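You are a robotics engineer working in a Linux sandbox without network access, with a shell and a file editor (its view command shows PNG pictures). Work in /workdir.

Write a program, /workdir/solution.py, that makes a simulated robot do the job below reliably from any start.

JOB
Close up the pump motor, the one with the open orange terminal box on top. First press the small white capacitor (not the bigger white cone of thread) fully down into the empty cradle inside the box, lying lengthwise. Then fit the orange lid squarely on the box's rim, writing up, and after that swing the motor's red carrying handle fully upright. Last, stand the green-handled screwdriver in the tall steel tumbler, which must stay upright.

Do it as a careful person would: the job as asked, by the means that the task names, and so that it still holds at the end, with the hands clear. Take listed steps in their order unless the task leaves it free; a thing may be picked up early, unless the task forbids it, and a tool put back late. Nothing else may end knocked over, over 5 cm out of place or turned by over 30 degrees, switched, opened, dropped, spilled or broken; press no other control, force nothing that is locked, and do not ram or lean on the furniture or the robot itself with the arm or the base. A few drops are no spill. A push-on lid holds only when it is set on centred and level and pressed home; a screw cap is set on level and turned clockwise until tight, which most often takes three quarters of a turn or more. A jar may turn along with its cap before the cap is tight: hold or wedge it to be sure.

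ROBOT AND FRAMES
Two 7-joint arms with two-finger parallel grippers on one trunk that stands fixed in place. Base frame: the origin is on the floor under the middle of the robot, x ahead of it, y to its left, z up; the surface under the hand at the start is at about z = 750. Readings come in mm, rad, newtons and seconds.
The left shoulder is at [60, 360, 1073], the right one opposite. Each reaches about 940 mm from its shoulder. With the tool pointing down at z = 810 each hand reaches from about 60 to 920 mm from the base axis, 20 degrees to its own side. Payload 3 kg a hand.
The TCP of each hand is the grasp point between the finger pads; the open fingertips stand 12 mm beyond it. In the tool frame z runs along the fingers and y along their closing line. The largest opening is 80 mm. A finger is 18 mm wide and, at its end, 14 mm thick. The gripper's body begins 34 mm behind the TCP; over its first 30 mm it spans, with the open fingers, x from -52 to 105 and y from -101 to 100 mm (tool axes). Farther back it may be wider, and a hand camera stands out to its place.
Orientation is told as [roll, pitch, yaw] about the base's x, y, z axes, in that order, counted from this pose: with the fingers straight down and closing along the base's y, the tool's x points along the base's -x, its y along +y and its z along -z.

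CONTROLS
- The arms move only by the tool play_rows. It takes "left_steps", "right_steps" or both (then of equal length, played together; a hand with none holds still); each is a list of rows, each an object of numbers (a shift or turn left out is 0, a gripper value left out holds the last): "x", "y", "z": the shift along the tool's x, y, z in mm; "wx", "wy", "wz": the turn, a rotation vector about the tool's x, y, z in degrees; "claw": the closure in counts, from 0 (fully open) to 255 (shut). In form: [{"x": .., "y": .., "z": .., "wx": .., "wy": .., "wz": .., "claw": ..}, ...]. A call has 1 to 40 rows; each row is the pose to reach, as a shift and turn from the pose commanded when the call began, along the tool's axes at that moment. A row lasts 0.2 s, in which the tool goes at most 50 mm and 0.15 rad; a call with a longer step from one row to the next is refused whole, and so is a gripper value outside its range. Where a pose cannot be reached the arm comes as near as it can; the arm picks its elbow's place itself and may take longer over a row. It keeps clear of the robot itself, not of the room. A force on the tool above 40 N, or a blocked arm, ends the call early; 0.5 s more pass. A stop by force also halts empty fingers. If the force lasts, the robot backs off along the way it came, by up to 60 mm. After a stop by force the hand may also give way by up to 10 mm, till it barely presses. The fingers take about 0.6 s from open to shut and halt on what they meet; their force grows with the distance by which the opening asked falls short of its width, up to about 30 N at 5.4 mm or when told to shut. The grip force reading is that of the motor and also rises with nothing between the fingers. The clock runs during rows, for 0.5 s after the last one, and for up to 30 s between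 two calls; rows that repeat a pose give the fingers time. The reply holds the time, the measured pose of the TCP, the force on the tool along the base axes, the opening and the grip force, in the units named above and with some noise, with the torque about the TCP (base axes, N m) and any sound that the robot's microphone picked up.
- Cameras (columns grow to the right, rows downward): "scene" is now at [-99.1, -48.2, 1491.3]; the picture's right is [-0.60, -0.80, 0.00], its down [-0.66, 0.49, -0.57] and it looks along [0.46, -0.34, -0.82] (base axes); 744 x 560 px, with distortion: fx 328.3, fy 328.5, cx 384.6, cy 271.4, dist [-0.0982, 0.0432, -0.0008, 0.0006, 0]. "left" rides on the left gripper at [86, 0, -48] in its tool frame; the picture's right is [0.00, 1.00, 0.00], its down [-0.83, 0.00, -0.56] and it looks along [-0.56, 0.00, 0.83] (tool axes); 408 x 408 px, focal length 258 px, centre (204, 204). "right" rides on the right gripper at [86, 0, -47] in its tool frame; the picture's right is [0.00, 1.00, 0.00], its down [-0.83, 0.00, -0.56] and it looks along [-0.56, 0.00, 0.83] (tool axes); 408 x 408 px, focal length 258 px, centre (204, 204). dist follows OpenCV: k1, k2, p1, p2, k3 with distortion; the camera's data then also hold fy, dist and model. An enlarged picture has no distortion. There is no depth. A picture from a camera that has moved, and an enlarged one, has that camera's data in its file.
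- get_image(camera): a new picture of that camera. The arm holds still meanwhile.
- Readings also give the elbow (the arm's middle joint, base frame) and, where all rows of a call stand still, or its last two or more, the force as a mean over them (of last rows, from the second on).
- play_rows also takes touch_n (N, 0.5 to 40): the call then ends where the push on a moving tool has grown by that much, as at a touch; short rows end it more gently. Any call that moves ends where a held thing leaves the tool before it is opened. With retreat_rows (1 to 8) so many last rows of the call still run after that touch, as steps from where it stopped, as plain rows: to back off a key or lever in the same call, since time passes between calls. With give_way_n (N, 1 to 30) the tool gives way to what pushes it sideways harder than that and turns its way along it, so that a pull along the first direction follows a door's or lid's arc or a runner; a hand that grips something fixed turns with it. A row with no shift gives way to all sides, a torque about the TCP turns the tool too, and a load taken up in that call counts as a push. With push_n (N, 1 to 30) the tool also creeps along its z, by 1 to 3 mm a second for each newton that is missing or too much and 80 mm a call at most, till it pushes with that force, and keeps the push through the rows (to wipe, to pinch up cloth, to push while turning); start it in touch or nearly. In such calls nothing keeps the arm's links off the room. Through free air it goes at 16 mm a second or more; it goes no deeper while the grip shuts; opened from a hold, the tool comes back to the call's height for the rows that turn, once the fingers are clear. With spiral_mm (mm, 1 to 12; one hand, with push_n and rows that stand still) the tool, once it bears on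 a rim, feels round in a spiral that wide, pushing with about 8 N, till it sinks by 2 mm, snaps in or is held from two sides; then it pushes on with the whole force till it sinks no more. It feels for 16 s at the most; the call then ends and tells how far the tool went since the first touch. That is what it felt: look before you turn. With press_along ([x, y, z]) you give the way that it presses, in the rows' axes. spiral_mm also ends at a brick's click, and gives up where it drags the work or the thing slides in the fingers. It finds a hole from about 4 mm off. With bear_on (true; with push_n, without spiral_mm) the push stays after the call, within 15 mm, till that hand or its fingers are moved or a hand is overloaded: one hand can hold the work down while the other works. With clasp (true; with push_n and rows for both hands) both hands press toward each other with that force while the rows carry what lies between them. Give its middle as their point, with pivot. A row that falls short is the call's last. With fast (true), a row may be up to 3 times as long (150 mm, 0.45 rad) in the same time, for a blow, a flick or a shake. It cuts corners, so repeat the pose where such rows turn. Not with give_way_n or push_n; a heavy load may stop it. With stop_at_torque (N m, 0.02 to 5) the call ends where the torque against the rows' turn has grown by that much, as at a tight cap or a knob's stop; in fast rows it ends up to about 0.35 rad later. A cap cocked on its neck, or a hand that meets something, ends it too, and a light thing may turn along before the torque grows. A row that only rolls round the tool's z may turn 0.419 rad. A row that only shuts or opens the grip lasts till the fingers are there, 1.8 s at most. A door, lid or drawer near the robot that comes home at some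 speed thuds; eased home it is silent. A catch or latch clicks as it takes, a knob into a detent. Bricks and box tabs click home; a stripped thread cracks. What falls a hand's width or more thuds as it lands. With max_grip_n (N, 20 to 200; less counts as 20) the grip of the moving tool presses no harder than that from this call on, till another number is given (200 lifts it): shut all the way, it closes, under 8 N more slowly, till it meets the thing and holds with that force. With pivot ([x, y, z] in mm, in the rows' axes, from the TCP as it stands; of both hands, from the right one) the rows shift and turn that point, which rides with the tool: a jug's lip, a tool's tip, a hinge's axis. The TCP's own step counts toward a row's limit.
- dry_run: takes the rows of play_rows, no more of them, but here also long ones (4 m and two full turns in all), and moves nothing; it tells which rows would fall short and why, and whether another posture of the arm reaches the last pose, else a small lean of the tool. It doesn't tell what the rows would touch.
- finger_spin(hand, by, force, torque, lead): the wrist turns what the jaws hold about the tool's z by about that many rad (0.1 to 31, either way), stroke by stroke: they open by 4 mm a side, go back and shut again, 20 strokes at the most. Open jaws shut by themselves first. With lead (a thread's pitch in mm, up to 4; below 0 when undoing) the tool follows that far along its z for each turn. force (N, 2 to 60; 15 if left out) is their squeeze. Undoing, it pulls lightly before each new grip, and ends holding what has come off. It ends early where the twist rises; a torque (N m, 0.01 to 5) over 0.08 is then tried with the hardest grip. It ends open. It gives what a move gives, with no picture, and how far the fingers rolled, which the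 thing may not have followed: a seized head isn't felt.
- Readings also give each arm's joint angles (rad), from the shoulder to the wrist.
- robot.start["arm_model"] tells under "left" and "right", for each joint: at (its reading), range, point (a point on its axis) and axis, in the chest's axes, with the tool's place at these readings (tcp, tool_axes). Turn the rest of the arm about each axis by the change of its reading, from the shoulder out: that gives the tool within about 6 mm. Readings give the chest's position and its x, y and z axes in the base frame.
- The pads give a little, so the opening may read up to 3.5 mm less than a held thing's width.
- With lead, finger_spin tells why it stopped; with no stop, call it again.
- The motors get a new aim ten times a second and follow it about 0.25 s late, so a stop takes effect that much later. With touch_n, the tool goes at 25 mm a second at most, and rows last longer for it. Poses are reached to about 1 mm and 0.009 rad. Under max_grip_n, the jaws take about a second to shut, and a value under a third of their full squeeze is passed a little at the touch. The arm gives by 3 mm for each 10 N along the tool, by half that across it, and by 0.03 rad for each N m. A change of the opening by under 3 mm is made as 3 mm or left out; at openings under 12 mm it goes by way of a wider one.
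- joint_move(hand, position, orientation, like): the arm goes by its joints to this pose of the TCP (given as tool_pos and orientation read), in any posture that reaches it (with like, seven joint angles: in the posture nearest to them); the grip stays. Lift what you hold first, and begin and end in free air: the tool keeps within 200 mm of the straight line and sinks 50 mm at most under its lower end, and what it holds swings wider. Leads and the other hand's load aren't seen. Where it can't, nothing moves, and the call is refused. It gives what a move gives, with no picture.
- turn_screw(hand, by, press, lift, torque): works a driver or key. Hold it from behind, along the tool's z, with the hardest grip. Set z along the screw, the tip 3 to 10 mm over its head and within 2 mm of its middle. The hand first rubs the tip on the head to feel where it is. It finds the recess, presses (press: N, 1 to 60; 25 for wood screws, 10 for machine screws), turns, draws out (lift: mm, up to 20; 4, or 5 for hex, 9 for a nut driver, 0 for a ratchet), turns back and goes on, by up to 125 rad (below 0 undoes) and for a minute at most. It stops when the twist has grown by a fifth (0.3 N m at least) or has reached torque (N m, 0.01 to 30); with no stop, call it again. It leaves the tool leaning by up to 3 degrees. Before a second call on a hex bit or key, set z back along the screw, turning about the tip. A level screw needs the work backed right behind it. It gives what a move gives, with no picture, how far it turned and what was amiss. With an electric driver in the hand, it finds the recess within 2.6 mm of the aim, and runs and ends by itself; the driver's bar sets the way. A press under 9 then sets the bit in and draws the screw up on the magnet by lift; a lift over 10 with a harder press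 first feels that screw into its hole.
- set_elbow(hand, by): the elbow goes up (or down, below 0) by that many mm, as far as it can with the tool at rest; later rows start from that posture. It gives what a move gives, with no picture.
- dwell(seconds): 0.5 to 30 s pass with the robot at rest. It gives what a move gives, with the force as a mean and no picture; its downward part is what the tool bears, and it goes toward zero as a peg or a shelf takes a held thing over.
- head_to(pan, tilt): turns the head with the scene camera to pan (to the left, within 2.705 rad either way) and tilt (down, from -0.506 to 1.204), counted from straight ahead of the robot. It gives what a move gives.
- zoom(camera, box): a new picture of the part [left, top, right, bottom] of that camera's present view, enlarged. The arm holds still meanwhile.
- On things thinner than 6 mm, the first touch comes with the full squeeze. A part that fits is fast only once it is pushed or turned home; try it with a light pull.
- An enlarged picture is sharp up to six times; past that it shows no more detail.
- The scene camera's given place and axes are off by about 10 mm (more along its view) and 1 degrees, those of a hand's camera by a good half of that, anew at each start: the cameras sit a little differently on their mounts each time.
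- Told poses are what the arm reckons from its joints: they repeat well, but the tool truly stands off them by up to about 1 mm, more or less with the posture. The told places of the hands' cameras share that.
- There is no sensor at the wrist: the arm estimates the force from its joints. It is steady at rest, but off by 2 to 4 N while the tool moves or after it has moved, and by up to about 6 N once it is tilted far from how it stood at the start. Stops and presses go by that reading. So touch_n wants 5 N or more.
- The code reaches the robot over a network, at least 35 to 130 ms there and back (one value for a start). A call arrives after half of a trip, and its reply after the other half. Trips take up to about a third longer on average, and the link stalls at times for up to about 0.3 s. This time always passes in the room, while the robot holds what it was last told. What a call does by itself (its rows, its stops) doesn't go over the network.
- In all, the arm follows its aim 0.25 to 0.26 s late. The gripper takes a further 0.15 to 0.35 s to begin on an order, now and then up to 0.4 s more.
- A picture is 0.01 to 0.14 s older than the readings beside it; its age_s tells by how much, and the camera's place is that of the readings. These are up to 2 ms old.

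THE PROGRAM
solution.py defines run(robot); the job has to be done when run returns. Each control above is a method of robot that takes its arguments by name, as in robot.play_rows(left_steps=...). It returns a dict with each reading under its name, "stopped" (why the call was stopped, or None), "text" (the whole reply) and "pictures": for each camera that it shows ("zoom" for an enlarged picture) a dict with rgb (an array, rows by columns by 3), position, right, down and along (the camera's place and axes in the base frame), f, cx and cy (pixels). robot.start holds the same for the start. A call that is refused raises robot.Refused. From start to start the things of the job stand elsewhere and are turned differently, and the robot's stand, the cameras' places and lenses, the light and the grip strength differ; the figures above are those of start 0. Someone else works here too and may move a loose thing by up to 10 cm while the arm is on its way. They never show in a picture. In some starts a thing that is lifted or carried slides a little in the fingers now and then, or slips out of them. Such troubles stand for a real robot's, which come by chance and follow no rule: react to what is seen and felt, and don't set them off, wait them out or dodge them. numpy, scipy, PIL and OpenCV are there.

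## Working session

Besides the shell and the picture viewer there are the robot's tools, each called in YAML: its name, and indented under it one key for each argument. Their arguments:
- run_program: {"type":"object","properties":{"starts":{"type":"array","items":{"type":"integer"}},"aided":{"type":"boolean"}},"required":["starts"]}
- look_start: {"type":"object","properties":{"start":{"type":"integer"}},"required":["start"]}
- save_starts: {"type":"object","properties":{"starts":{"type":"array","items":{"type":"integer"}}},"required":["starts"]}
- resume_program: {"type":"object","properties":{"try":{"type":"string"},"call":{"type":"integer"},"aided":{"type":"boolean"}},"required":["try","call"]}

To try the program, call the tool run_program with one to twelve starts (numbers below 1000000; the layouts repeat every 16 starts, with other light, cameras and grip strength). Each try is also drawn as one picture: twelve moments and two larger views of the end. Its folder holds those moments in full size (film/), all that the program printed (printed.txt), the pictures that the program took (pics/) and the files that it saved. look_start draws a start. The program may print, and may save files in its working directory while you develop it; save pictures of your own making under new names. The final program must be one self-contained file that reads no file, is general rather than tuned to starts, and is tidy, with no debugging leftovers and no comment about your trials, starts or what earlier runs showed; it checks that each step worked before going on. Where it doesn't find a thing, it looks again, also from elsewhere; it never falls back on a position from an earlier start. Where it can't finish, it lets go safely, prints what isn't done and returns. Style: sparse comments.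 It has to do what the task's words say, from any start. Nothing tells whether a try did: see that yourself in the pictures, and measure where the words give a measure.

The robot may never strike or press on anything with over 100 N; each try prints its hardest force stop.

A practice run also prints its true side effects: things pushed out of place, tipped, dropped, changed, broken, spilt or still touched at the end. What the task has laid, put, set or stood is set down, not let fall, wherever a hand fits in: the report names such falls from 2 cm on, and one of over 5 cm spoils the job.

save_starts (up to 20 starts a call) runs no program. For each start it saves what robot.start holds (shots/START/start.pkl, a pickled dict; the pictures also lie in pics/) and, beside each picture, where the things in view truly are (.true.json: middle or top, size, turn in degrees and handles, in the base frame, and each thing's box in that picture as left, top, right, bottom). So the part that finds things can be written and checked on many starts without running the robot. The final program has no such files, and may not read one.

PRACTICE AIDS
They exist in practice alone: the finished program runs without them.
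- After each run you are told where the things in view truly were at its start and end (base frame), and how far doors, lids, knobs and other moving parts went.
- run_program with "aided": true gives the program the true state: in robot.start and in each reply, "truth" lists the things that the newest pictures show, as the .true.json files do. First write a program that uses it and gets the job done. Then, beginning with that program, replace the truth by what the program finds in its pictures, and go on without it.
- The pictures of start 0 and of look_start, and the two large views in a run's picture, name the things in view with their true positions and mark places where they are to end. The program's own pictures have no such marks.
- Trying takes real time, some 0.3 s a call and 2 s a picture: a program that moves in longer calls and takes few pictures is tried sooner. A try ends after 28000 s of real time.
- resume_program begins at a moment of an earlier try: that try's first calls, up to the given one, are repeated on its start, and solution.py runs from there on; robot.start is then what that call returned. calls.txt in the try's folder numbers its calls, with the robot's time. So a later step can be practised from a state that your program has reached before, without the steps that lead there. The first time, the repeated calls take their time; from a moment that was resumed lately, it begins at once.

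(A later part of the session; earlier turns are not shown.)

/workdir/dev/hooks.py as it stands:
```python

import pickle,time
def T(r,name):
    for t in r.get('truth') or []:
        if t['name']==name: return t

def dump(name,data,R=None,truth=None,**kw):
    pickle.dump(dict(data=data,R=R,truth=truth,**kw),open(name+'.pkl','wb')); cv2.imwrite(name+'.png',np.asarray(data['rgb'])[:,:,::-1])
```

```bash
cd /workdir && wc -l src/*.py && cat dev/mk.sh && cat src/p1_core.py
```

```text
  365 src/p1_core.py
   39 src/p2_motor.py
  105 src/p3_cam.py
   88 src/p4_see.py
  271 src/p5_things.py
  187 src/p6_plan.py
  206 src/p7_look.py
  451 src/p8_job.py
 1712 total
#!/bin/sh
cd /workdir; if [ "$1" = final ]; then cat src/p*.py > solution.py; else cat src/p*.py dev/hooks.py dev/trace.py $@ > solution.py; fi; python -m py_compile solution.py && wc -l solution.py
"""Close up the pump motor: capacitor, lid, handle; then stand the screwdriver in the tumbler."""
import collections
import contextlib
import heapq
import itertools
import math

import cv2
import numpy as np
from scipy.optimize import least_squares
from scipy.spatial import cKDTree
from scipy.spatial.transform import Rotation

TABLE = 750.0
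RIM = TABLE + 152
CRUISE = RIM + 105
EX, EY, UP = np.eye(3)
DOWN = np.diag([-1.0, 1.0, -1.0])
CAMERA_AT = np.array([86.0, 0.0, -48.0])
CAMERA_ALONG = np.array([-0.5623, 0.0, 0.827])
CAMERA_TILT = 34.2
CRAMPED = 450.0


class Failed(Exception):
    pass


class Dropped(Failed):
    pass


# ---------------------------------------------------------------- geometry

def norm(v):
    return float(np.linalg.norm(v))


def unit(v):
    return v / norm(v)


def cross_matrix(a):
    return np.array([[0, -a[2], a[1]], [a[2], 0, -a[0]], [-a[1], a[0], 0]])


def from_rotvec(w):
    angle = norm(w)
    if angle < 1e-6:
        return np.eye(3) + cross_matrix(w)
    k = cross_matrix(w / angle)
    return np.eye(3) + math.sin(angle) * k + (1 - math.cos(angle)) * k @ k


def to_rotvec(R):
    v = np.array([R[2, 1] - R[1, 2], R[0, 2] - R[2, 0], R[1, 0] - R[0, 1]]) / 2
    sine, cosine = norm(v), (np.trace(R) - 1) / 2
    if sine < 1e-4:
        return v if cosine > 0 else Rotation.from_matrix(R).as_rotvec()
    return v * math.atan2(sine, cosine) / sine


def turn(axis, degrees):
    return from_rotvec(math.radians(degrees) * np.asarray(axis, float))


def heading(degrees):
    return turn(UP, degrees)[:, 0]


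def bearing(v):
    return math.degrees(math.atan2(v[1], v[0]))


def wrap(degrees, period=360):
    return (degrees + period / 2) % period - period / 2


def tool(yaw, pitch=0.0, roll=0.0):
    """Tool axes. The camera sits opposite the heading; a positive pitch points the fingers toward it."""
    return turn(UP, yaw) @ turn(EX, roll) @ turn(EY, pitch) @ DOWN


def swing_twist(R):
    axis = np.cross(-UP, R[:, 2])
    swing = axis * math.atan2(norm(axis), -R[2, 2]) / max(norm(axis), 1e-9)
    return swing, bearing(-from_rotvec(-swing) @ R[:, 0])


def densify(start, poses, step, angle=0.12):
    path = []
    for (p0, R0), (p1, R1) in zip([start] + poses, poses):
        w = to_rotvec(R0.T @ R1)
        n = max(1, math.ceil(max(norm(p1 - p0) / step, norm(w) / angle)))
        path += [(p0 + (p1 - p0) * i / n, R0 @ from_rotvec(w * i / n)) for i in range(1, n + 1)]
    return path


def lattice(xs, ys, zs):
    return np.array(list(itertools.product(xs, ys, zs)), float)


# The hand as blocks (low and high corner) in the tool frame: body, sensor block, camera, wrist.
BODY = np.array([[[-17, -92, -60], [17, 92, -36]], [[-22, -101, -112], [22, 101, -48]],
                 [[-53, -19, -82], [0, 19, -44]], [[20, -6, -100], [85, 6, -65]], [[76, -15, -80], [110, 15, -47]],
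                 [[-46, -46, -240], [46, 46, -106]], [[-30, -92, -155], [30, 92, -106]]], float)
BODY_CORNERS = np.vstack([lattice(*block.T) for block in BODY])


def finger_blocks(width):
    half = width / 2
    one = np.array([[[-9, half, -3], [9, half + 14, 12]], [[-11, half + 4, -36], [11, half + 28, -14]]])
    return np.vstack([one, np.sort(one * [1, -1, 1], axis=1)])


def fingertip_depth(R, width):
    """How far the lowest corner of the fingers lies under the TCP."""
    return -float((lattice([-9, 9], [-width / 2 - 14, width / 2 + 14], [12]) @ R[2]).min())


def clearance(p, R, width, cloud):
    """The least gap between the hand and a cloud of points or the bench. Fingers may come 8 mm closer."""
    gap = min(p[2] + (BODY_CORNERS @ R[2]).min() - TABLE - 6, 30)
    q = (cloud - p) @ R
    q = q[(np.abs(q - [28, 0, -114]) < [112, 131, 156]).all(1)]
    for blocks, grace in ((BODY, 0), (finger_blocks(width), 8)):
        for low, high in blocks:
            d = np.maximum(low - q, q - high)
            gap = (np.linalg.norm(np.maximum(d, 0), axis=1) + np.minimum(d.max(1), 0) + grace).min(initial=gap)
    return float(gap)


def block_cloud(low, high):
    counts = np.ceil((np.array(high) - low) / 7).astype(int) + 1
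    points = lattice(*[np.linspace(a, b, n) for a, b, n in zip(low, high, counts)])
    return points[((points == low) | (points == high)).any(1)]


def drum_cloud(radius, start, end):
    """Surface points of a cylinder round the x axis."""
    def ring(x, r):
        angles = np.linspace(0, 2 * math.pi, int(r) + 4, endpoint=False)
        return np.c_[np.full(len(angles), x), r * np.cos(angles), r * np.sin(angles)]

    return np.vstack([ring(x, radius) for x in np.arange(start, end, 8)]
                     + [ring(x, r) for x in (start, end) for r in np.arange(radius, 0, -9)])


# ---------------------------------------------------------------- arms

class Chain:
    """Kinematics of one arm."""

    def __init__(self, start, side):
        model, chest = start['arm_model'][side], np.array(start['chest position'])
        self.zero = np.array(model['at'])
        self.low, self.high = np.array(model['range']).T + [[0.1], [-0.1]]
        self.low[3], self.low[5] = 0.56, -0.3
        self.points = np.array(model['point']) + chest
        self.axes = np.array([unit(np.array(a)) for a in model['axis']])
        self.tcp = np.array(model['tcp']) + chest
        self.R = Rotation.from_matrix(np.array(model['tool_axes']).T).as_matrix()

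    def forward(self, q):
        R, t = np.eye(3), np.zeros(3)
        points, axes = np.empty((7, 3)), np.empty((7, 3))
        for i in range(7):
            points[i], axes[i] = R @ self.points[i] + t, R @ self.axes[i]
            R = R @ from_rotvec(self.axes[i] * (q[i] - self.zero[i]))
            t = points[i] - R @ self.points[i]
        return R @ self.tcp + t, R @ self.R, points, axes

    def inverse(self, p, R, q, rounds=25):
        for _ in range(rounds):
            x, Q, points, axes = self.forward(q)
            error = np.r_[(p - x) / 300, to_rotvec(R @ Q.T)]
            size = norm(error)
            if size < 2e-3:
                return q
            error *= min(1, 0.4 / size)
            J = np.vstack([np.cross(axes, x - points).T / 300, axes.T])
            for _ in range(2):
                step = J.T @ np.linalg.solve(J @ J.T + (2e-4 + 0.02 * min(size, 0.4)) * np.eye(6), error)
                out = (q + step < self.low) | (q + step > self.high)
                if not out.any():
                    break
                part = np.where(out, np.clip(q + step, self.low, self.high) - q, 0)
                error, q = error - J @ part, q + part
                J[:, out] = 0
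            q = np.clip(q + step, self.low, self.high)
        return None

    def follow(self, q, start, poses):
        """The joint angles along a path, or None where the arm can't follow it."""
        postures = []
        for p, R in densify(start, poses, 70, 0.3):
            last, q = q, self.inverse(p, R, q)
            if q is None or np.abs(q - last).max() > 0.9:
                return None
            postures.append(q)
        return postures

    def links(self, q):
        """Centres and radii of balls that cover forearm and wrist."""
        p, R, points, axes = self.forward(q)
        forearm = np.linspace(points[4], points[3], 7)
        plates = [forearm[:3] + side * axes[5] for side in (70, -70)]
        return np.vstack([forearm, p - 207 * R[:, 2]] + plates), np.r_[[58] * 8, [42] * 6]


class Arm:
    def __init__(self, robot, side, state):
        self.robot, self.side, self.state = robot, side, state
        self.chain = Chain(robot.start, side)
        self.shoulder = self.chain.points[0]
        self.aim = self.pose
        self.doubt = np.diag([0.3] * 3 + [1e-5] * 3)
        self.berth = np.array([330, math.copysign(640, self.shoulder[1]), CRUISE + 130])
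        self.mount = None
        self.drop_load()

    def drop_load(self):
        """A load is known by the opening, its outermost points in the tool frame and the pose it was taken at."""
        self.load, self.carried, self.taken_at = None, np.zeros((1, 3)), None

    def reading(self, name):
        return np.array(self.state[f'{self.side}_{name}'], float)

    @property
    def pose(self):
        return self.reading('tool_pos'), Rotation.from_euler('xyz', self.reading('orientation')).as_matrix() @ DOWN

    @property
    def yaw(self):
        return swing_twist(self.aim[1])[1]

    @property
    def joints(self):
        return self.reading('joint angles')

    @property
    def opening(self):
        return float(self.reading('opening'))

    def rows(self, path):
        p0, R0 = self.aim
        return [dict(zip(('x', 'y', 'z', 'wx', 'wy', 'wz'),
                         map(float, np.r_[R0.T @ (p - p0), np.degrees(to_rotvec(R0.T @ R))]))) for p, R in path]

    def track(self, path, stopped, yielding):
        """Rows count from the commanded pose, which is not reported: filter it from the readings."""
        p, R = self.pose
        start, self.aim = self.aim, path[-1]
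        noise = np.diag([0.4] * 3 + [2e-5] * 3)
        if stopped:
            self.aim = min(densify(start, path, 0.3, 0.002),
                           key=lambda a: norm(a[0] - p) + 60 * norm(to_rotvec(a[1].T @ R)))
        F = np.eye(6)
        F[:3, 3:] = -cross_matrix(self.aim[0] - start[0])
        self.doubt = F @ self.doubt @ F.T + noise * (1.0 if stopped or yielding else 0.02)
        miss = np.r_[p - self.aim[0], to_rotvec(R @ self.aim[1].T)]
        if yielding or norm(miss[:3]) > 5 or norm(miss[3:]) > 0.04:
            self.aim, self.doubt = (p, R), noise * 4
        elif norm(self.reading('force')) < 7:
            gain = self.doubt @ np.linalg.inv(self.doubt + noise)
            change = gain @ miss
            self.aim = self.aim[0] + change[:3], from_rotvec(change[3:]) @ self.aim[1]
            self.doubt = self.doubt - gain @ self.doubt

    def play(self, poses, step=35, angle=0.12, width=None, **options):
        """Go through the poses on straight lines. True if a touch or a force ended the move."""
        path = densify(self.aim, poses, step, angle)
        while path:
            count = min(len(path), 40)
            while norm(to_rotvec(self.aim[1].T @ path[count - 1][1])) > 2.6:
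                count -= 1
            part, path = path[:count], path[count:]
            rows = self.rows(part)
            if width is not None:
                rows = [dict(row, claw=int(np.clip(round(255 * (1 - width / 80)), 0, 255))) for row in rows]
            reply = self.robot.play_rows(**{f'{self.side}_steps': rows}, **options)
            self.state.update(reply)
            self.track(part, reply['stopped'], 'push_n' in options)
            if self.load and self.opening < self.load - 6:
                self.drop_load()
                raise Dropped('it slipped out of the fingers')
            if reply['stopped']:
                return True
        return False

    def move(self, p, R=None, **options):
        return self.play([(np.array(p, float), self.aim[1] if R is None else R)], **options)

    def shift(self, by, **options):
        return self.move(self.aim[0] + by, **options)

    def feel(self, p, R=None, touch=6, step=3):
        return self.move(p, R, step=step, touch_n=touch)

    def set_width(self, width):
        self.drop_load()
        self.move(self.aim[0], width=width)

    def slack(self, p, R):
        """How much farther the arm could stretch at this pose."""
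        q = (self.shoulder - p) @ R
        return 716 - math.hypot(math.hypot(q[0], q[1]) - 88, q[2] + 207)

    def routes(self, start, goal):
        """Ways from pose to pose above everything on the bench, with the wrist turning either way."""
        def raised(p, R):
            lowest = p[2] + min((np.vstack([BODY_CORNERS, self.carried]) @ R[2]).min(), -15)
            p = p + UP * max(0, CRUISE - 15 - lowest)
            slack = self.slack(p, R)
            return p + heading(bearing(self.shoulder - p)) * (np.clip(slack, 4, CRAMPED) - slack), R

        (p0, R0), (p1, R1) = raised(*start), raised(*goal)
        (s0, yaw0), (s1, yaw1) = swing_twist(R0), swing_twist(R1)
        short = wrap(yaw1 - yaw0)
        for twist in (short, short - math.copysign(360, short)):
            n = 1 + int(max(abs(twist) / 35, norm(s1 - s0) / 0.4))
            middle = [raised(p0 + (p1 - p0) * t, from_rotvec(s0 + (s1 - s0) * t) @ tool(yaw0 + twist * t))
                      for t in np.arange(1, n) / n]
            yield [(p0, R0)] + middle + [(p1, R1), goal]

    def plan(self, legs):
        """The route to the first leg and the joint angles all along the way, or None if out of reach."""
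        if min(self.slack(*pose) for leg in legs for pose in leg) < 0:
            return None
        q, here, first, postures = self.joints, self.aim, None, []
        for leg in legs:
            for route in self.routes(here, leg[0]):
                found = self.chain.follow(q, here, route + leg[1:])
                if found:
                    break
            else:
                return None
            q, here, first = found[-1], leg[-1], first or route
            postures += found
        return first, postures

    def travel(self, p, R, step=35, width=None):
        plan = self.plan([[(p, R)]])
        if plan is None:
            raise Failed(f'the {self.side} arm finds no way')
        route = plan[0]
        if norm((p - self.aim[0])[:2]) < 5 and norm(to_rotvec(self.aim[1].T @ R)) < 0.05:
            route = []
        if self.play(route + [(p, R)], step=step, width=width):
            raise Failed(f'the {self.side} arm was stopped on its way')
        if norm(self.pose[0] - p) > 2.5:
            self.move(p, R, step=10)
        if norm(self.pose[0] - p) > 4 or norm(to_rotvec(self.pose[1].T @ R)) > 0.04:
            raise Failed(f'the {self.side} arm falls short')

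    def park(self, p):
        if norm(self.aim[0] - p) < 10:
            return
        if self.plan([[(p, tool(0))]]):
            self.travel(p, tool(0), step=35 if self.load else 45)
            return
        self.feel([*self.aim[0][:2], p[2]], touch=20, step=5)
        self.state.update(self.robot.joint_move(hand=self.side, position=p.tolist(), orientation=[0, 0, 0],
                                                like=list(self.robot.start[f'{self.side}_joint angles'])))
        self.aim = self.pose
```

```bash
cd /workdir && cat src/p2_motor.py src/p3_cam.py src/p4_see.py
```

```text
# ---------------------------------------------------------------- the motor

HANDLE_PIVOT, HANDLE_RADIUS, HANDLE_FOLDED = 19.0, 80.0, 110.0


class Motor:
    """Frame at the middle of the box's rim: u toward the pump, v toward the terminal block and the handle."""

    def __init__(self, centre, yaw):
        self.place(centre, yaw)
        self.lid_on = False
        self.handle = HANDLE_FOLDED

    def place(self, centre, yaw):
        self.centre, self.yaw = np.array(centre, float), yaw
        self.axes = turn(UP, yaw)
        self.u, self.v = self.axes[:, 0], self.axes[:, 1]

    def at(self, u, v, z=0.0):
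        return self.centre + self.axes @ np.array([u, v, z], float)

    def bar(self, angle, u=0.0):
        a = math.radians(angle)
        return self.at(u, HANDLE_RADIUS * math.sin(a), HANDLE_RADIUS * math.cos(a) - HANDLE_PIVOT)

    def covers(self, points, margin=16):
        return (np.abs((points - self.centre) @ self.axes)[:, :2] - margin < [55, 43]).all(1)

    def cloud(self, handle=True):
        drums = np.vstack([drum_cloud(68, -68, 68), drum_cloud(57, -90, -68), drum_cloud(46, 68, 120)]) - 90 * UP
        parts = [drums[drums[:, 2] > -130], block_cloud([-55, -43, -40], [55, 43, 3 * self.lid_on]),
                 block_cloud([-12, 42, -30], [12, 60, -5])]
        if self.lid_on:
            parts += [block_cloud([-39, -41, 3], [39, 41, 24]), block_cloud([-53, -27, 3], [53, 27, 24])]
        if handle:
            parts.append(block_cloud([-66, -7, 0], [66, 7, HANDLE_RADIUS + 5]) @ turn(EX, self.handle) - HANDLE_PIVOT * UP)
        return self.centre + np.vstack(parts) @ self.axes.T


# ---------------------------------------------------------------- pictures

def read_pixels(image, pixels):
    pixels = np.clip(pixels, -1e4, 1e4).astype(np.float32)
    values = cv2.remap(image, pixels if pixels.ndim == 3 else pixels[None], None, cv2.INTER_LINEAR,
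                       borderMode=cv2.BORDER_REPLICATE)
    return values if pixels.ndim == 3 else values[0]


class Picture:
    def __init__(self, data, tool_axes=None, mount=None):
        self.data, self.tool_axes = data, tool_axes
        self.rgb = np.asarray(data['rgb'], np.float32)
        self.focal = np.array([data['f'], data.get('fy') or data['f']], float)
        self.middle = np.array([data['cx'], data['cy']], float)
        self.position, self.axes = self.placed(mount)

    def placed(self, mount):
        position = np.array(self.data['position'], float)
        axes = np.array([self.data[k] for k in ('right', 'down', 'along')], float).T
        if mount is None:
            return position, axes
        return position + self.tool_axes @ mount[:3], from_rotvec(self.tool_axes @ np.radians(mount[3:])) @ axes

    def project(self, points, mount=None):
        position, axes = (self.position, self.axes) if mount is None else self.placed(mount)
        q = (points - position) @ axes
        xy = q[..., :2] / np.maximum(q[..., 2:], 1e-3)
        if self.data.get('dist') is not None:
            k1, k2 = self.data['dist'][:2]
            r2 = np.minimum((xy ** 2).sum(-1, keepdims=True), 4)
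            xy = xy * (1 + k1 * r2 + k2 * r2 ** 2)
        return self.middle + self.focal * xy

    def on_plane(self, pixels, z):
        xy = (np.asarray(pixels, float) - self.middle) / self.focal
        rays = xy @ self.axes[:, :2].T + self.axes[:, 2]
        return self.position + rays * (z - self.position[2]) / rays[..., 2:]

    def covers(self, points, margin=0):
        pixels = self.project(points)
        return ((pixels >= margin) & (pixels <= np.array(self.rgb.shape[1::-1]) - 1 - margin)).all(-1)

    def sample(self, points, image=None):
        return read_pixels(self.rgb if image is None else image, self.project(points))


class Plan:
    """A level grid on which pictures are laid out as seen from straight above."""

    def __init__(self, centre, half, cell, yaw=0.0):
        self.centre, self.cell, self.axes = np.array(centre, float), cell, turn(UP, yaw)
        self.count = int(half / cell)
        steps = np.arange(2 * self.count + 1)
        self.points = self.at(np.stack(np.meshgrid(steps, steps), -1))

    def at(self, cells):
        return self.centre + (np.asarray(cells, float) - self.count) * self.cell @ self.axes[:, :2].T


def peaks(response, radius, most):
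    """Local maxima as (column, row, value), refined to a fraction of a cell."""
    size = 2 * radius + 1
    top = (response == cv2.dilate(response, np.ones((size, size), np.uint8))) & (response > 0)
    top[[0, -1]] = top[:, [0, -1]] = False
    rows, columns = np.nonzero(top)

    def vertex(a, b, c):
        return (a - c) / min(2 * (a - 2 * b + c), -1e-9)

    order = np.argsort(-response[rows, columns])[:most]
    return np.array([(j + vertex(*response[i, j - 1:j + 2]), i + vertex(*response[i - 1:i + 2, j]), response[i, j])
                     for i, j in zip(rows[order], columns[order])]).reshape(-1, 3)


def stereo_heights(first, second, grid):
    """Heights over the bench in the grid's cells, NaN where unseen, from two pictures taken at one level."""
    base = second.position - first.position
    plan = Plan(grid.centre, grid.count * grid.cell + 60, 1.2, bearing(base))
    pair = [np.pad((255 * (picture.sample(plan.points) / 255) ** 0.6).astype(np.uint8), ((0, 0), (64, 32), (0, 0)))
            for picture in (first, second)]
    matcher = cv2.StereoSGBM_create(-32, 80, 5, P1=600, P2=3600, disp12MaxDiff=1, uniquenessRatio=12,
                                    speckleWindowSize=100, speckleRange=1, mode=cv2.STEREO_SGBM_MODE_HH)
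    shift = matcher.compute(*pair)[:, 64:-32] / 16 * plan.cell
    matched, shift = shift > -38, np.maximum(shift, 0)
    points = plan.points + (first.position - plan.points) * (shift / (shift + norm(base[:2])))[..., None]
    points = points[matched & first.covers(points) & second.covers(points)]
    cells = np.round((points - grid.centre)[:, :2] / grid.cell).astype(int) + grid.count
    inside = ((cells >= 0) & (cells <= 2 * grid.count)).all(1)
    cells, size = tuple(cells[inside].T[::-1]), grid.points.shape[:2]
    total, count = np.zeros(size), np.zeros(size)
    np.add.at(total, cells, points[inside, 2] - TABLE)
    np.add.at(count, cells, 1)
    return np.where(count >= 5, total / np.maximum(count, 1), np.nan)


def clutter_cloud(pictures, centre):
    """What stands on the bench round a point, as columns of points."""
    grid = Plan([centre[0], centre[1], TABLE], 200, 5)
    heights = np.fmin(*[stereo_heights(pictures[0], other, grid) for other in pictures[1:]])
    heights = cv2.medianBlur(np.nan_to_num(heights).clip(0, 180).astype(np.uint8), 3).astype(float)
    return np.vstack([grid.points[heights > depth + 16] + (heights[heights > depth + 16, None] - depth) * UP
                      for depth in range(0, 170, 20)])


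# ---------------------------------------------------------------- box and lid: four screw holes

HOLES = np.array([[1, 1, 0], [-1, 1, 0], [-1, -1, 0], [1, -1, 0]]) * [46.5, 34.5, 0]
LID_FLANGE, LID_TOP, LID_LIP = 6.0, 27.0, 3.0


def ramp(x, low, high):
    return np.clip((x - low) / (high - low), 0, 1)


def hue_saturation(rgb):
    hsv = cv2.cvtColor(rgb + 2, cv2.COLOR_RGB2HSV)
    return wrap(hsv[..., 0]), hsv[..., 1], hsv[..., 2]


def warm(rgb):
    hue, saturation, value = hue_saturation(rgb)
    return ramp(saturation, 0.42, 0.62) * ramp(-np.abs(hue - 7), -28, -20) * ramp(value, 35, 55)


def hole_spots(picture, centre, half):
    plan = Plan(centre, half, 0.4)
    rgb = picture.sample(plan.points)
    red = np.log(rgb[..., 0] + 15)
    both = np.dstack([red, red - np.log(rgb[..., 1] + 15)])
    y, x = np.mgrid[-11:12, -11:12] * plan.cell
    radius, angle = np.hypot(x, y), np.arctan2(y, x)

    def mean(image, kernel):
        return cv2.filter2D(image, -1, (kernel / kernel.sum()).astype(np.float32))

    ring = ramp(radius, 2.1, 2.5) * ramp(-radius, -4.1, -3.7)
    core = mean(red, ramp(-radius, -2.2, -1.8))
    sectors = np.array([mean(both, ring * (np.cos(angle - a) > 0.7)) for a in np.arange(6) * math.pi / 3])
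    around, tint = sectors[..., 0], sectors[..., 1].min(0)
    response = (0.6 * around.mean(0) + 0.4 * around.min(0) - core) * ramp(tint, 0.08, 0.25) * (around.min(0) > core)
    found = peaks(response, 5, 40)
    found = found[found[:, 2] > 0.06]
    return plan.at(found[:, :2]), np.minimum(found[:, 2], 0.6)


def hole_pattern(picture, centre, half, slack=0.06):
    """The four holes of box or lid near a point: (middle, yaw, pixels), a missing hole as NaN; or None."""
    spots, strength = hole_spots(picture, centre, half)
    z, model = spots[:, 0] + 1j * spots[:, 1], HOLES[:, 0] + 1j * HOLES[:, 1]
    best, best_score = None, 0
    for i, j in itertools.permutations(range(len(z)), 2):
        factor = (z[i] - z[j]) / (model[0] - model[1])
        if abs(abs(factor) - 1) > slack:
            continue
        misses = np.abs(z[i] + (model - model[0]) * factor - z[:, None])
        nearest, miss = misses.argmin(0), misses.min(0)
        seen = miss < 1.2 + 25 * slack
        score = ((0.25 + strength[nearest]) * (1 - miss / 6))[seen].sum()
        if seen.sum() >= 3 and score > best_score:
            best, best_score = (nearest, seen), score
    if best is None:
        return None
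    nearest, seen = best
    factor, middle = np.linalg.lstsq(np.c_[model, np.ones(4)][seen], z[nearest][seen], rcond=None)[0]
    pixels = np.where(seen[:, None], picture.project(spots[nearest]), np.nan)
    return np.array([middle.real, middle.imag, centre[2]]), math.degrees(np.angle(factor)), pixels


def facing(pattern, yaw):
    """The same pattern, numbered from the end that points nearest to yaw."""
    middle, own, pixels = pattern
    return pattern if abs(wrap(own - yaw)) < 90 else (middle, wrap(own + 180), np.roll(pixels, 2, 0))


def hole_errors(picture, pixels, middle, axes, mount=None):
    scale = norm(picture.position - middle) / picture.focal[0]
    return np.nan_to_num(picture.project(middle + HOLES @ axes.T, mount) - pixels).ravel() * scale


def calibrate(views, middle, yaw):
    """Mount errors of the hand cameras and the place of the box, from (camera number, picture, pixels)."""
    def errors(x):
        parts = []
        for n, picture, pixels in views:
            e = hole_errors(picture, pixels, x[12:15], turn(UP, x[15]), x[6 * n:6 * n + 6]).reshape(4, 2)
            parts += [(e - e.mean(0)).ravel() / 0.12, e.mean(0) / 0.3]
        return np.concatenate(parts + [x[:12] / np.tile([6, 6, 6, 0.5, 0.5, 0.5], 2), [(x[14] - RIM) / 0.5]])

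    fit = least_squares(errors, np.r_[np.zeros(12), middle, yaw], loss='soft_l1', f_scale=2)
    return fit.x[:12].reshape(2, 6), fit.x[12:15], fit.x[15], np.abs(fit.fun[:-13]).reshape(-1, 10).max(1)
```

```bash
cd /workdir && cat src/p5_things.py
```

```text
# ---------------------------------------------------------------- loose things

Thing = collections.namedtuple('Thing', 'centre yaw')
CAPACITOR_RADIUS, CAPACITOR_HALF, CAPACITOR_BLADES = 15.5, 29.0, 6.0
GRIP_RADIUS, DRIVER_TIP, DRIVER_BUTT, DRIVER_AXIS = 12.0, 136.0, 34.0, 10.5
TUMBLER_RADIUS, TUMBLER_HEIGHT, TUMBLER_FLOOR = 37.0, 114.0, 7.0


def turned_body(profile, sides):
    angles = np.arange(sides) * 2 * math.pi / sides
    return np.array([[x, r * math.cos(a), r * math.sin(a)] for x, r in profile for a in angles])


CAPACITOR_BODY = turned_body([(-29, 14), (-27, 16), (27.5, 16), (29, 14.5)], 24)
DRIVER_BODY = turned_body([(-34, 8.5), (-26, 12), (24, 12), (46, 10.5), (52, 5)], 12)
LID_BODY = np.vstack([lattice([-55, 55], [-43, 43], [LID_LIP, LID_FLANGE]), lattice([-53, 53], [-27, 27], [LID_TOP]),
                      lattice([-39, 39], [-41, 41], [LID_TOP])])


def paleness(rgb):
    return np.sqrt(rgb.min(-1) + 10) / 6


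def greenness(rgb):
    return ramp((rgb[..., 1] - np.maximum(rgb[..., 0], rgb[..., 2])) / (rgb[..., 1] + 12), 0.02, 0.3)


def redness(rgb):
    return np.log((rgb[..., 0] + 25) / (rgb[..., 2] + 25)) + 0.5 * np.log(rgb[..., 0] + 25)


def bar_spots(picture, image, plan, length, width, rim=7):
    """Places where the image is high in an oblong and low all round it: (score, thing), the best first."""
    image = picture.sample(plan.points, cv2.GaussianBlur(image, (0, 0), 1.0))
    n = int((math.hypot(length, width) / 2 + 2 * rim) / plan.cell)
    y, x = np.mgrid[-n:n + 1, -n:n + 1] * plan.cell
    yaws, responses = np.arange(0, 180, 10), []
    for angle in np.radians(yaws):
        a, b = x * math.cos(angle) + y * math.sin(angle), y * math.cos(angle) - x * math.sin(angle)
        over_a, over_b = np.abs(a) - length / 2, np.abs(b) - width / 2
        ends, sides = (np.abs(over_a - rim) < rim * 0.6) & (over_b < 0), (np.abs(over_b - rim) < rim * 0.6) & (over_a < 0)
        inside, *around = [cv2.filter2D(image, -1, (k / k.sum()).astype(np.float32), borderType=cv2.BORDER_REPLICATE)
                           for k in ((over_a < 0) & (over_b < 0), ends & (a > 0), ends & (a < 0),
                                     sides & (b > 0), sides & (b < 0))]
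        responses.append(inside - 0.6 * np.mean(around, 0) - 0.4 * np.max(around, 0))
    best, which = np.max(responses, 0) * picture.covers(plan.points, 8), np.argmax(responses, 0)
    return [(score, Thing(plan.at([j, i]), float(yaws[which[round(i), round(j)]])))
            for j, i, score in peaks(best, int(width * 0.7 / plan.cell), 6)]


def fit_outline(picture, image, body, place, x, reaches=(7, 3.5, 2), prior=(0.02, 0.02, 0.02, 2)):
    """Move a convex body, posed by place(x), till its outline lies where the image falls off.

    Blur may grow or shrink the outline a little. Gives x and the share of the outline that was found.
    """
    x = start = np.r_[x, 0.0]
    stiffness = np.square(prior)
    for reach in reaches:
        p, R = place(x)
        scale = picture.focal[0] / norm(picture.position - p)
        pixels = picture.project(p + body @ R.T)
        hull = cv2.convexHull(pixels.astype(np.float32), returnPoints=False).ravel()
        lengths = np.r_[0, np.cumsum(np.linalg.norm(pixels[np.roll(hull, -1)] - pixels[hull], axis=1))]
        along = (np.arange(120) + 0.5) / 120 * lengths[-1]
        k = np.searchsorted(lengths, along) - 1
        a, b, t = hull[k], np.roll(hull, -1)[k], ((along - lengths[k]) / np.diff(lengths)[k])[:, None]
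        own = body[a] * (1 - t) + body[b] * t
        normals = (pixels[b] - pixels[a])[:, ::-1] * [1, -1] / np.diff(lengths)[k][:, None]
        at, offsets = picture.project(p + own @ R.T), np.arange(-reach, reach + 0.01, 0.125)
        lines = at[:, None] + normals[:, None] * (offsets[:, None] + x[-1]) * scale
        smooth, half = cv2.GaussianBlur(image, (0, 0), max(0.6, 0.3 * scale)), normals[:, None] * max(1, 0.6 * scale)
        fall = read_pixels(smooth, lines - half) - read_pixels(smooth, lines + half)
        best = (fall * (1 - 0.4 * (offsets / reach) ** 2)).argmax(1)
        strength, edge = fall[np.arange(120), best], lines[np.arange(120), best]
        weight = ramp(strength / max(np.percentile(strength, 70), 0.12), 0.2, 0.7) * picture.covers(p + own @ R.T, 2)

        def misses(x):
            p, R = place(x)
            return ((picture.project(p + own @ R.T) - edge) * normals).sum(1) / scale + x[-1]

        for _ in range(6):
            miss = misses(x)
            J = np.array([misses(x + step) - miss for step in np.eye(len(x)) / 100]) * 100
            weighted = J * weight ** 2 / (1 + (4 * miss / reach) ** 2)
            x = x - np.linalg.solve(weighted @ J.T + np.diag(stiffness), weighted @ miss + stiffness * (x - start))
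    return x[:-1], float((weight * (np.abs(misses(x)) < 1.0)).mean()) * (abs(x[-1]) < 2)


def fit_lying(picture, image, body, guess, **options):
    def place(x):
        return np.array([x[0], x[1], guess.centre[2]]), turn(UP, x[2])

    x, share = fit_outline(picture, image, body, place, [*guess.centre[:2], guess.yaw], **options)
    return Thing(place(x)[0], x[2]), share


def patch(thing, xs, ys, z=0.0):
    return thing.centre + lattice(xs, ys, [z]) @ turn(UP, thing.yaw).T


def capacitor_spots(picture, centre, half, z=TABLE + CAPACITOR_RADIUS):
    return bar_spots(picture, paleness(picture.rgb), Plan([*centre[:2], z], half, 2.5), 58, 31)


def see_capacitor(picture, centre, half, z=TABLE + CAPACITOR_RADIUS):
    """The middle of its body and the heading of its blades, or None."""
    pale = paleness(picture.rgb)
    fits = [fit_lying(picture, pale, CAPACITOR_BODY, guess)
            for score, guess in capacitor_spots(picture, centre, half, z)[:3] if score > 0.25]
    for thing, share in sorted(fits, key=lambda fit: -fit[1]):
        rgb = picture.sample(patch(thing, np.arange(-26, 27), np.arange(-11, 12), 11))
        if share > 0.6 and np.median(hue_saturation(rgb[None])[1]) < 0.3:
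            return max((thing, Thing(thing.centre, thing.yaw + 180)), key=lambda t: blade_evidence(picture, t, rgb))
    return None


def blade_evidence(picture, thing, body_rgb):
    white = np.percentile(body_rgb, 80, axis=0)
    xs, ys = np.arange(30, 35, 0.5), np.arange(-11, 11, 0.5)
    hue, saturation, value = hue_saturation(picture.sample(patch(thing, xs, ys))[None] / white.astype(np.float32) * 220)
    brass = ramp(-np.abs(hue - 38), -22, -12) * ramp(saturation, 0.3, 0.55) * ramp(value, 35, 70)
    ink = picture.sample(patch(thing, np.arange(19, 26, 0.5), ys, 12)).max(-1) < 0.6 * white.max()
    return min(brass.mean(), 0.08) + 0.5 * min(ink.mean(), 0.08)


def lid_spots(picture, centre, half):
    image = warm(picture.rgb) * (0.5 + 0.5 * ramp(hue_saturation(picture.rgb)[0], 4, 14))
    return bar_spots(picture, image, Plan([*centre[:2], TABLE + 15], half, 4), 112, 88, rim=12)


def see_lid(picture, centre, half, foot=TABLE):
    """The middle of its foot and its heading, or None."""
    for score, guess in lid_spots(picture, centre, half)[:2] if foot == TABLE else [(1, Thing(centre, 0))]:
        pattern = score > 0.1 and hole_pattern(picture, [*guess.centre[:2], foot + LID_FLANGE], 85, 0.04)
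        if pattern:
            return Thing(pattern[0] - LID_FLANGE * UP, pattern[1])
    return None


def driver_spots(picture, centre, half):
    return bar_spots(picture, greenness(picture.rgb), Plan([*centre[:2], TABLE + DRIVER_AXIS], half, 2.5), 84, 23)


def see_driver(picture, centre, half):
    """A point in the middle of the handle's thick part and the heading of the tip, or None."""
    green = greenness(picture.rgb)
    for score, guess in driver_spots(picture, centre, half)[:2]:
        if score > 0.2:
            rough = fit_lying(picture, green, DRIVER_BODY - 9 * EX, guess, reaches=(12, 8))[0]
            fits = [fit_lying(picture, green, DRIVER_BODY, Thing(rough.centre - 9 * heading(yaw), yaw))
                    for yaw in (rough.yaw, rough.yaw + 180)]
            thing, share = max(fits, key=lambda fit: fit[1] + neck_evidence(picture, green, fit[0]))
            if share > 0.45:
                return thing
    return None


def neck_evidence(picture, green, thing):
    def edges(x):
        return picture.sample(patch(thing, x + np.arange(-3, 4), [-11, -10.3, 10.3, 11]), green).mean()

    return edges(-17) - edges(35)


def box_spots(picture, centre, half):
    plan = Plan([*centre[:2], RIM - 15], half, 5)
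    image = picture.sample(plan.points, cv2.GaussianBlur(warm(picture.rgb), (0, 0), 1.5)) * picture.covers(plan.points)
    return [(score, Thing(plan.at([j, i]) + 15 * UP, 0.0))
            for j, i, score in peaks(cv2.GaussianBlur(image, (0, 0), 9), 14, 5)]


def see_box(picture, centre, half):
    """The hole pattern of the open box, numbered so that the white terminal block lies toward v; or None."""
    pattern = hole_pattern(picture, [*centre[:2], RIM], half, 0.1)
    if pattern is None:
        return None

    def block(yaw):
        points = patch(Thing(pattern[0], yaw), np.arange(-26, 27, 2), np.arange(21, 32, 2), -18)
        return paleness(picture.sample(points)).mean()

    return facing(pattern, max((pattern[1], pattern[1] + 180), key=block))


def crimson(rgb):
    hue, saturation, _ = hue_saturation(rgb)
    blue = (rgb[..., 2] + 4) / (rgb[..., 1] + 4)
    return ramp(blue, 0.75, 1.0) * ramp(saturation, 0.35, 0.55) * ramp(-np.abs(hue), -30, -20)


def handle_angle(pictures, motor):
    """Where on its arc all the pictures show the handle, or None."""
    bar = lattice(np.arange(-40, 41, 4), np.arange(-8, 8.1), [HANDLE_RADIUS])
    legs = lattice([-62, 62], np.arange(-8, 8.1), np.arange(40, 65, 4))
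    own = np.vstack([bar, legs])
    weight = 1 - (own[:, 1] / 6.5) ** 2
    angles = np.arange(-10, HANDLE_FOLDED + 6)
    points = np.array([motor.centre + (own @ turn(EX, a) - HANDLE_PIVOT * UP) @ motor.axes.T for a in angles])
    scores = np.array([picture.sample(points, crimson(picture.rgb)) @ weight for picture in pictures]) / weight.sum()
    best = np.argmax(scores.min(0) + scores.mean(0))
    return float(angles[best]) if scores[:, best].min() > 0.25 else None


def slid(point, by):
    """A point of a held thing, in the tool frame, after it has slid along x and z and turned about y."""
    return turn(EY, by[2]) @ point + [by[0], 0, by[1]]


def see_held_driver(picture, pose, origin, axes):
    """How the driver has slid between the pads, from a side view; or None."""
    green, (p, R) = greenness(picture.rgb), pose
    xs = np.arange(-30, 48, 4)
    inside = lattice(xs, [0], [-6, 0, 6])
    outside = np.vstack([lattice(xs, [0], [-18, 18]), lattice([-44, -40, 58, 62], [0], [-6, -3, 0, 3, 6])])

    def place(by):
        return p + R @ slid(origin, by), R @ turn(EY, by[2]) @ axes

    def score(by):
        middle, own = place(by)
        return (picture.sample(middle + inside @ own.T, green).mean()
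                - picture.sample(middle + outside @ own.T, green).mean() - norm(by) / 1000)

    rough = max(lattice(range(-20, 21, 5), range(-12, 13, 4), range(-60, 61, 6)), key=score)
    by, share = fit_outline(picture, green, DRIVER_BODY, place, rough, prior=(0.05, 0.05, 0.05, 2))
    print(f'in hand {rough} {score(rough):.2f} {by.round(1)} share {share:.2f}')
    return by if share > 0.3 and score(by) > 0.3 else None


def stands_in(pictures, tumbler):
    """Whether the green in a view from above has the outline of a standing driver, and a second view agrees."""
    foot = np.array([*tumbler.centre[:2], TABLE + TUMBLER_FLOOR])
    above, slanted = pictures
    plan = Plan(tumbler.centre, 90, 1.0)
    labels = cv2.connectedComponents((above.sample(plan.points, greenness(above.rgb)) > 0.5).astype(np.uint8))[1]
    seen = labels == 1 + np.bincount(labels.ravel(), minlength=2)[1:].argmax()
    green, best = greenness(slanted.rgb), 0
    for way, lean, off in itertools.product(range(0, 360, 10), (10, 14, 18, 22, 26), (-4, 5, 14, 23)):
        axes = turn(heading(way + 90), lean) @ turn(EY, 90)
        tip = foot - off * heading(way)
        if slanted.sample(tip - np.arange(135, 165, 4)[:, None] * axes[:, 0], green).mean() < 0.6:
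            continue
        corners = above.on_plane(above.project(tip + (DRIVER_BODY - DRIVER_TIP * EX) @ axes.T), plan.centre[2])
        hull = cv2.convexHull(np.round((corners - plan.centre)[:, :2] + plan.count).astype(np.int32))
        outline = cv2.fillConvexPoly(np.zeros(seen.shape, np.uint8), hull, 1) > 0
        best = max(best, (outline & seen).sum() / (outline | seen).sum())
    print(f'stand overlap {best:.2f}')
    return best > 0.66


def tumbler_spots(picture, centre, half):
    """Rings of the size of the tumbler's rim, at its height."""
    plan = Plan([*centre[:2], TABLE + TUMBLER_HEIGHT], half, 1.0)
    rgb = picture.sample(plan.points)
    light = cv2.GaussianBlur(np.log(rgb.mean(-1) + 15), (0, 0), 0.8)
    gx, gy = cv2.Sobel(light, -1, 1, 0) / 8, cv2.Sobel(light, -1, 0, 1) / 8
    size = np.hypot(gx, gy) + 1e-6
    strong = ramp(size, 0.012, 0.06) * picture.covers(plan.points) * ramp(-hue_saturation(rgb)[1], -0.6, -0.4)
    total = np.zeros_like(light)
    for angle in np.arange(24) * math.pi / 24:
        c, s = math.cos(angle), math.sin(angle)
        edge = cv2.dilate(strong * ramp(np.abs(gx * c + gy * s) / size, 0.9, 0.98), np.ones((2, 2), np.uint8))
        for r in (TUMBLER_RADIUS - 0.3, 0.3 - TUMBLER_RADIUS):
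            total += cv2.warpAffine(edge, np.array([[1, 0, -r * c - 0.5], [0, 1, -r * s - 0.5]]), light.shape) / 48
    return [(score, Thing(plan.at([j, i]), 0.0)) for j, i, score in peaks(cv2.GaussianBlur(total, (0, 0), 0.7), 20, 6)]


def see_tumbler(picture, centre, half, least=0.78):
    return next((thing for score, thing in tumbler_spots(picture, centre, half) if score > least), None)
```

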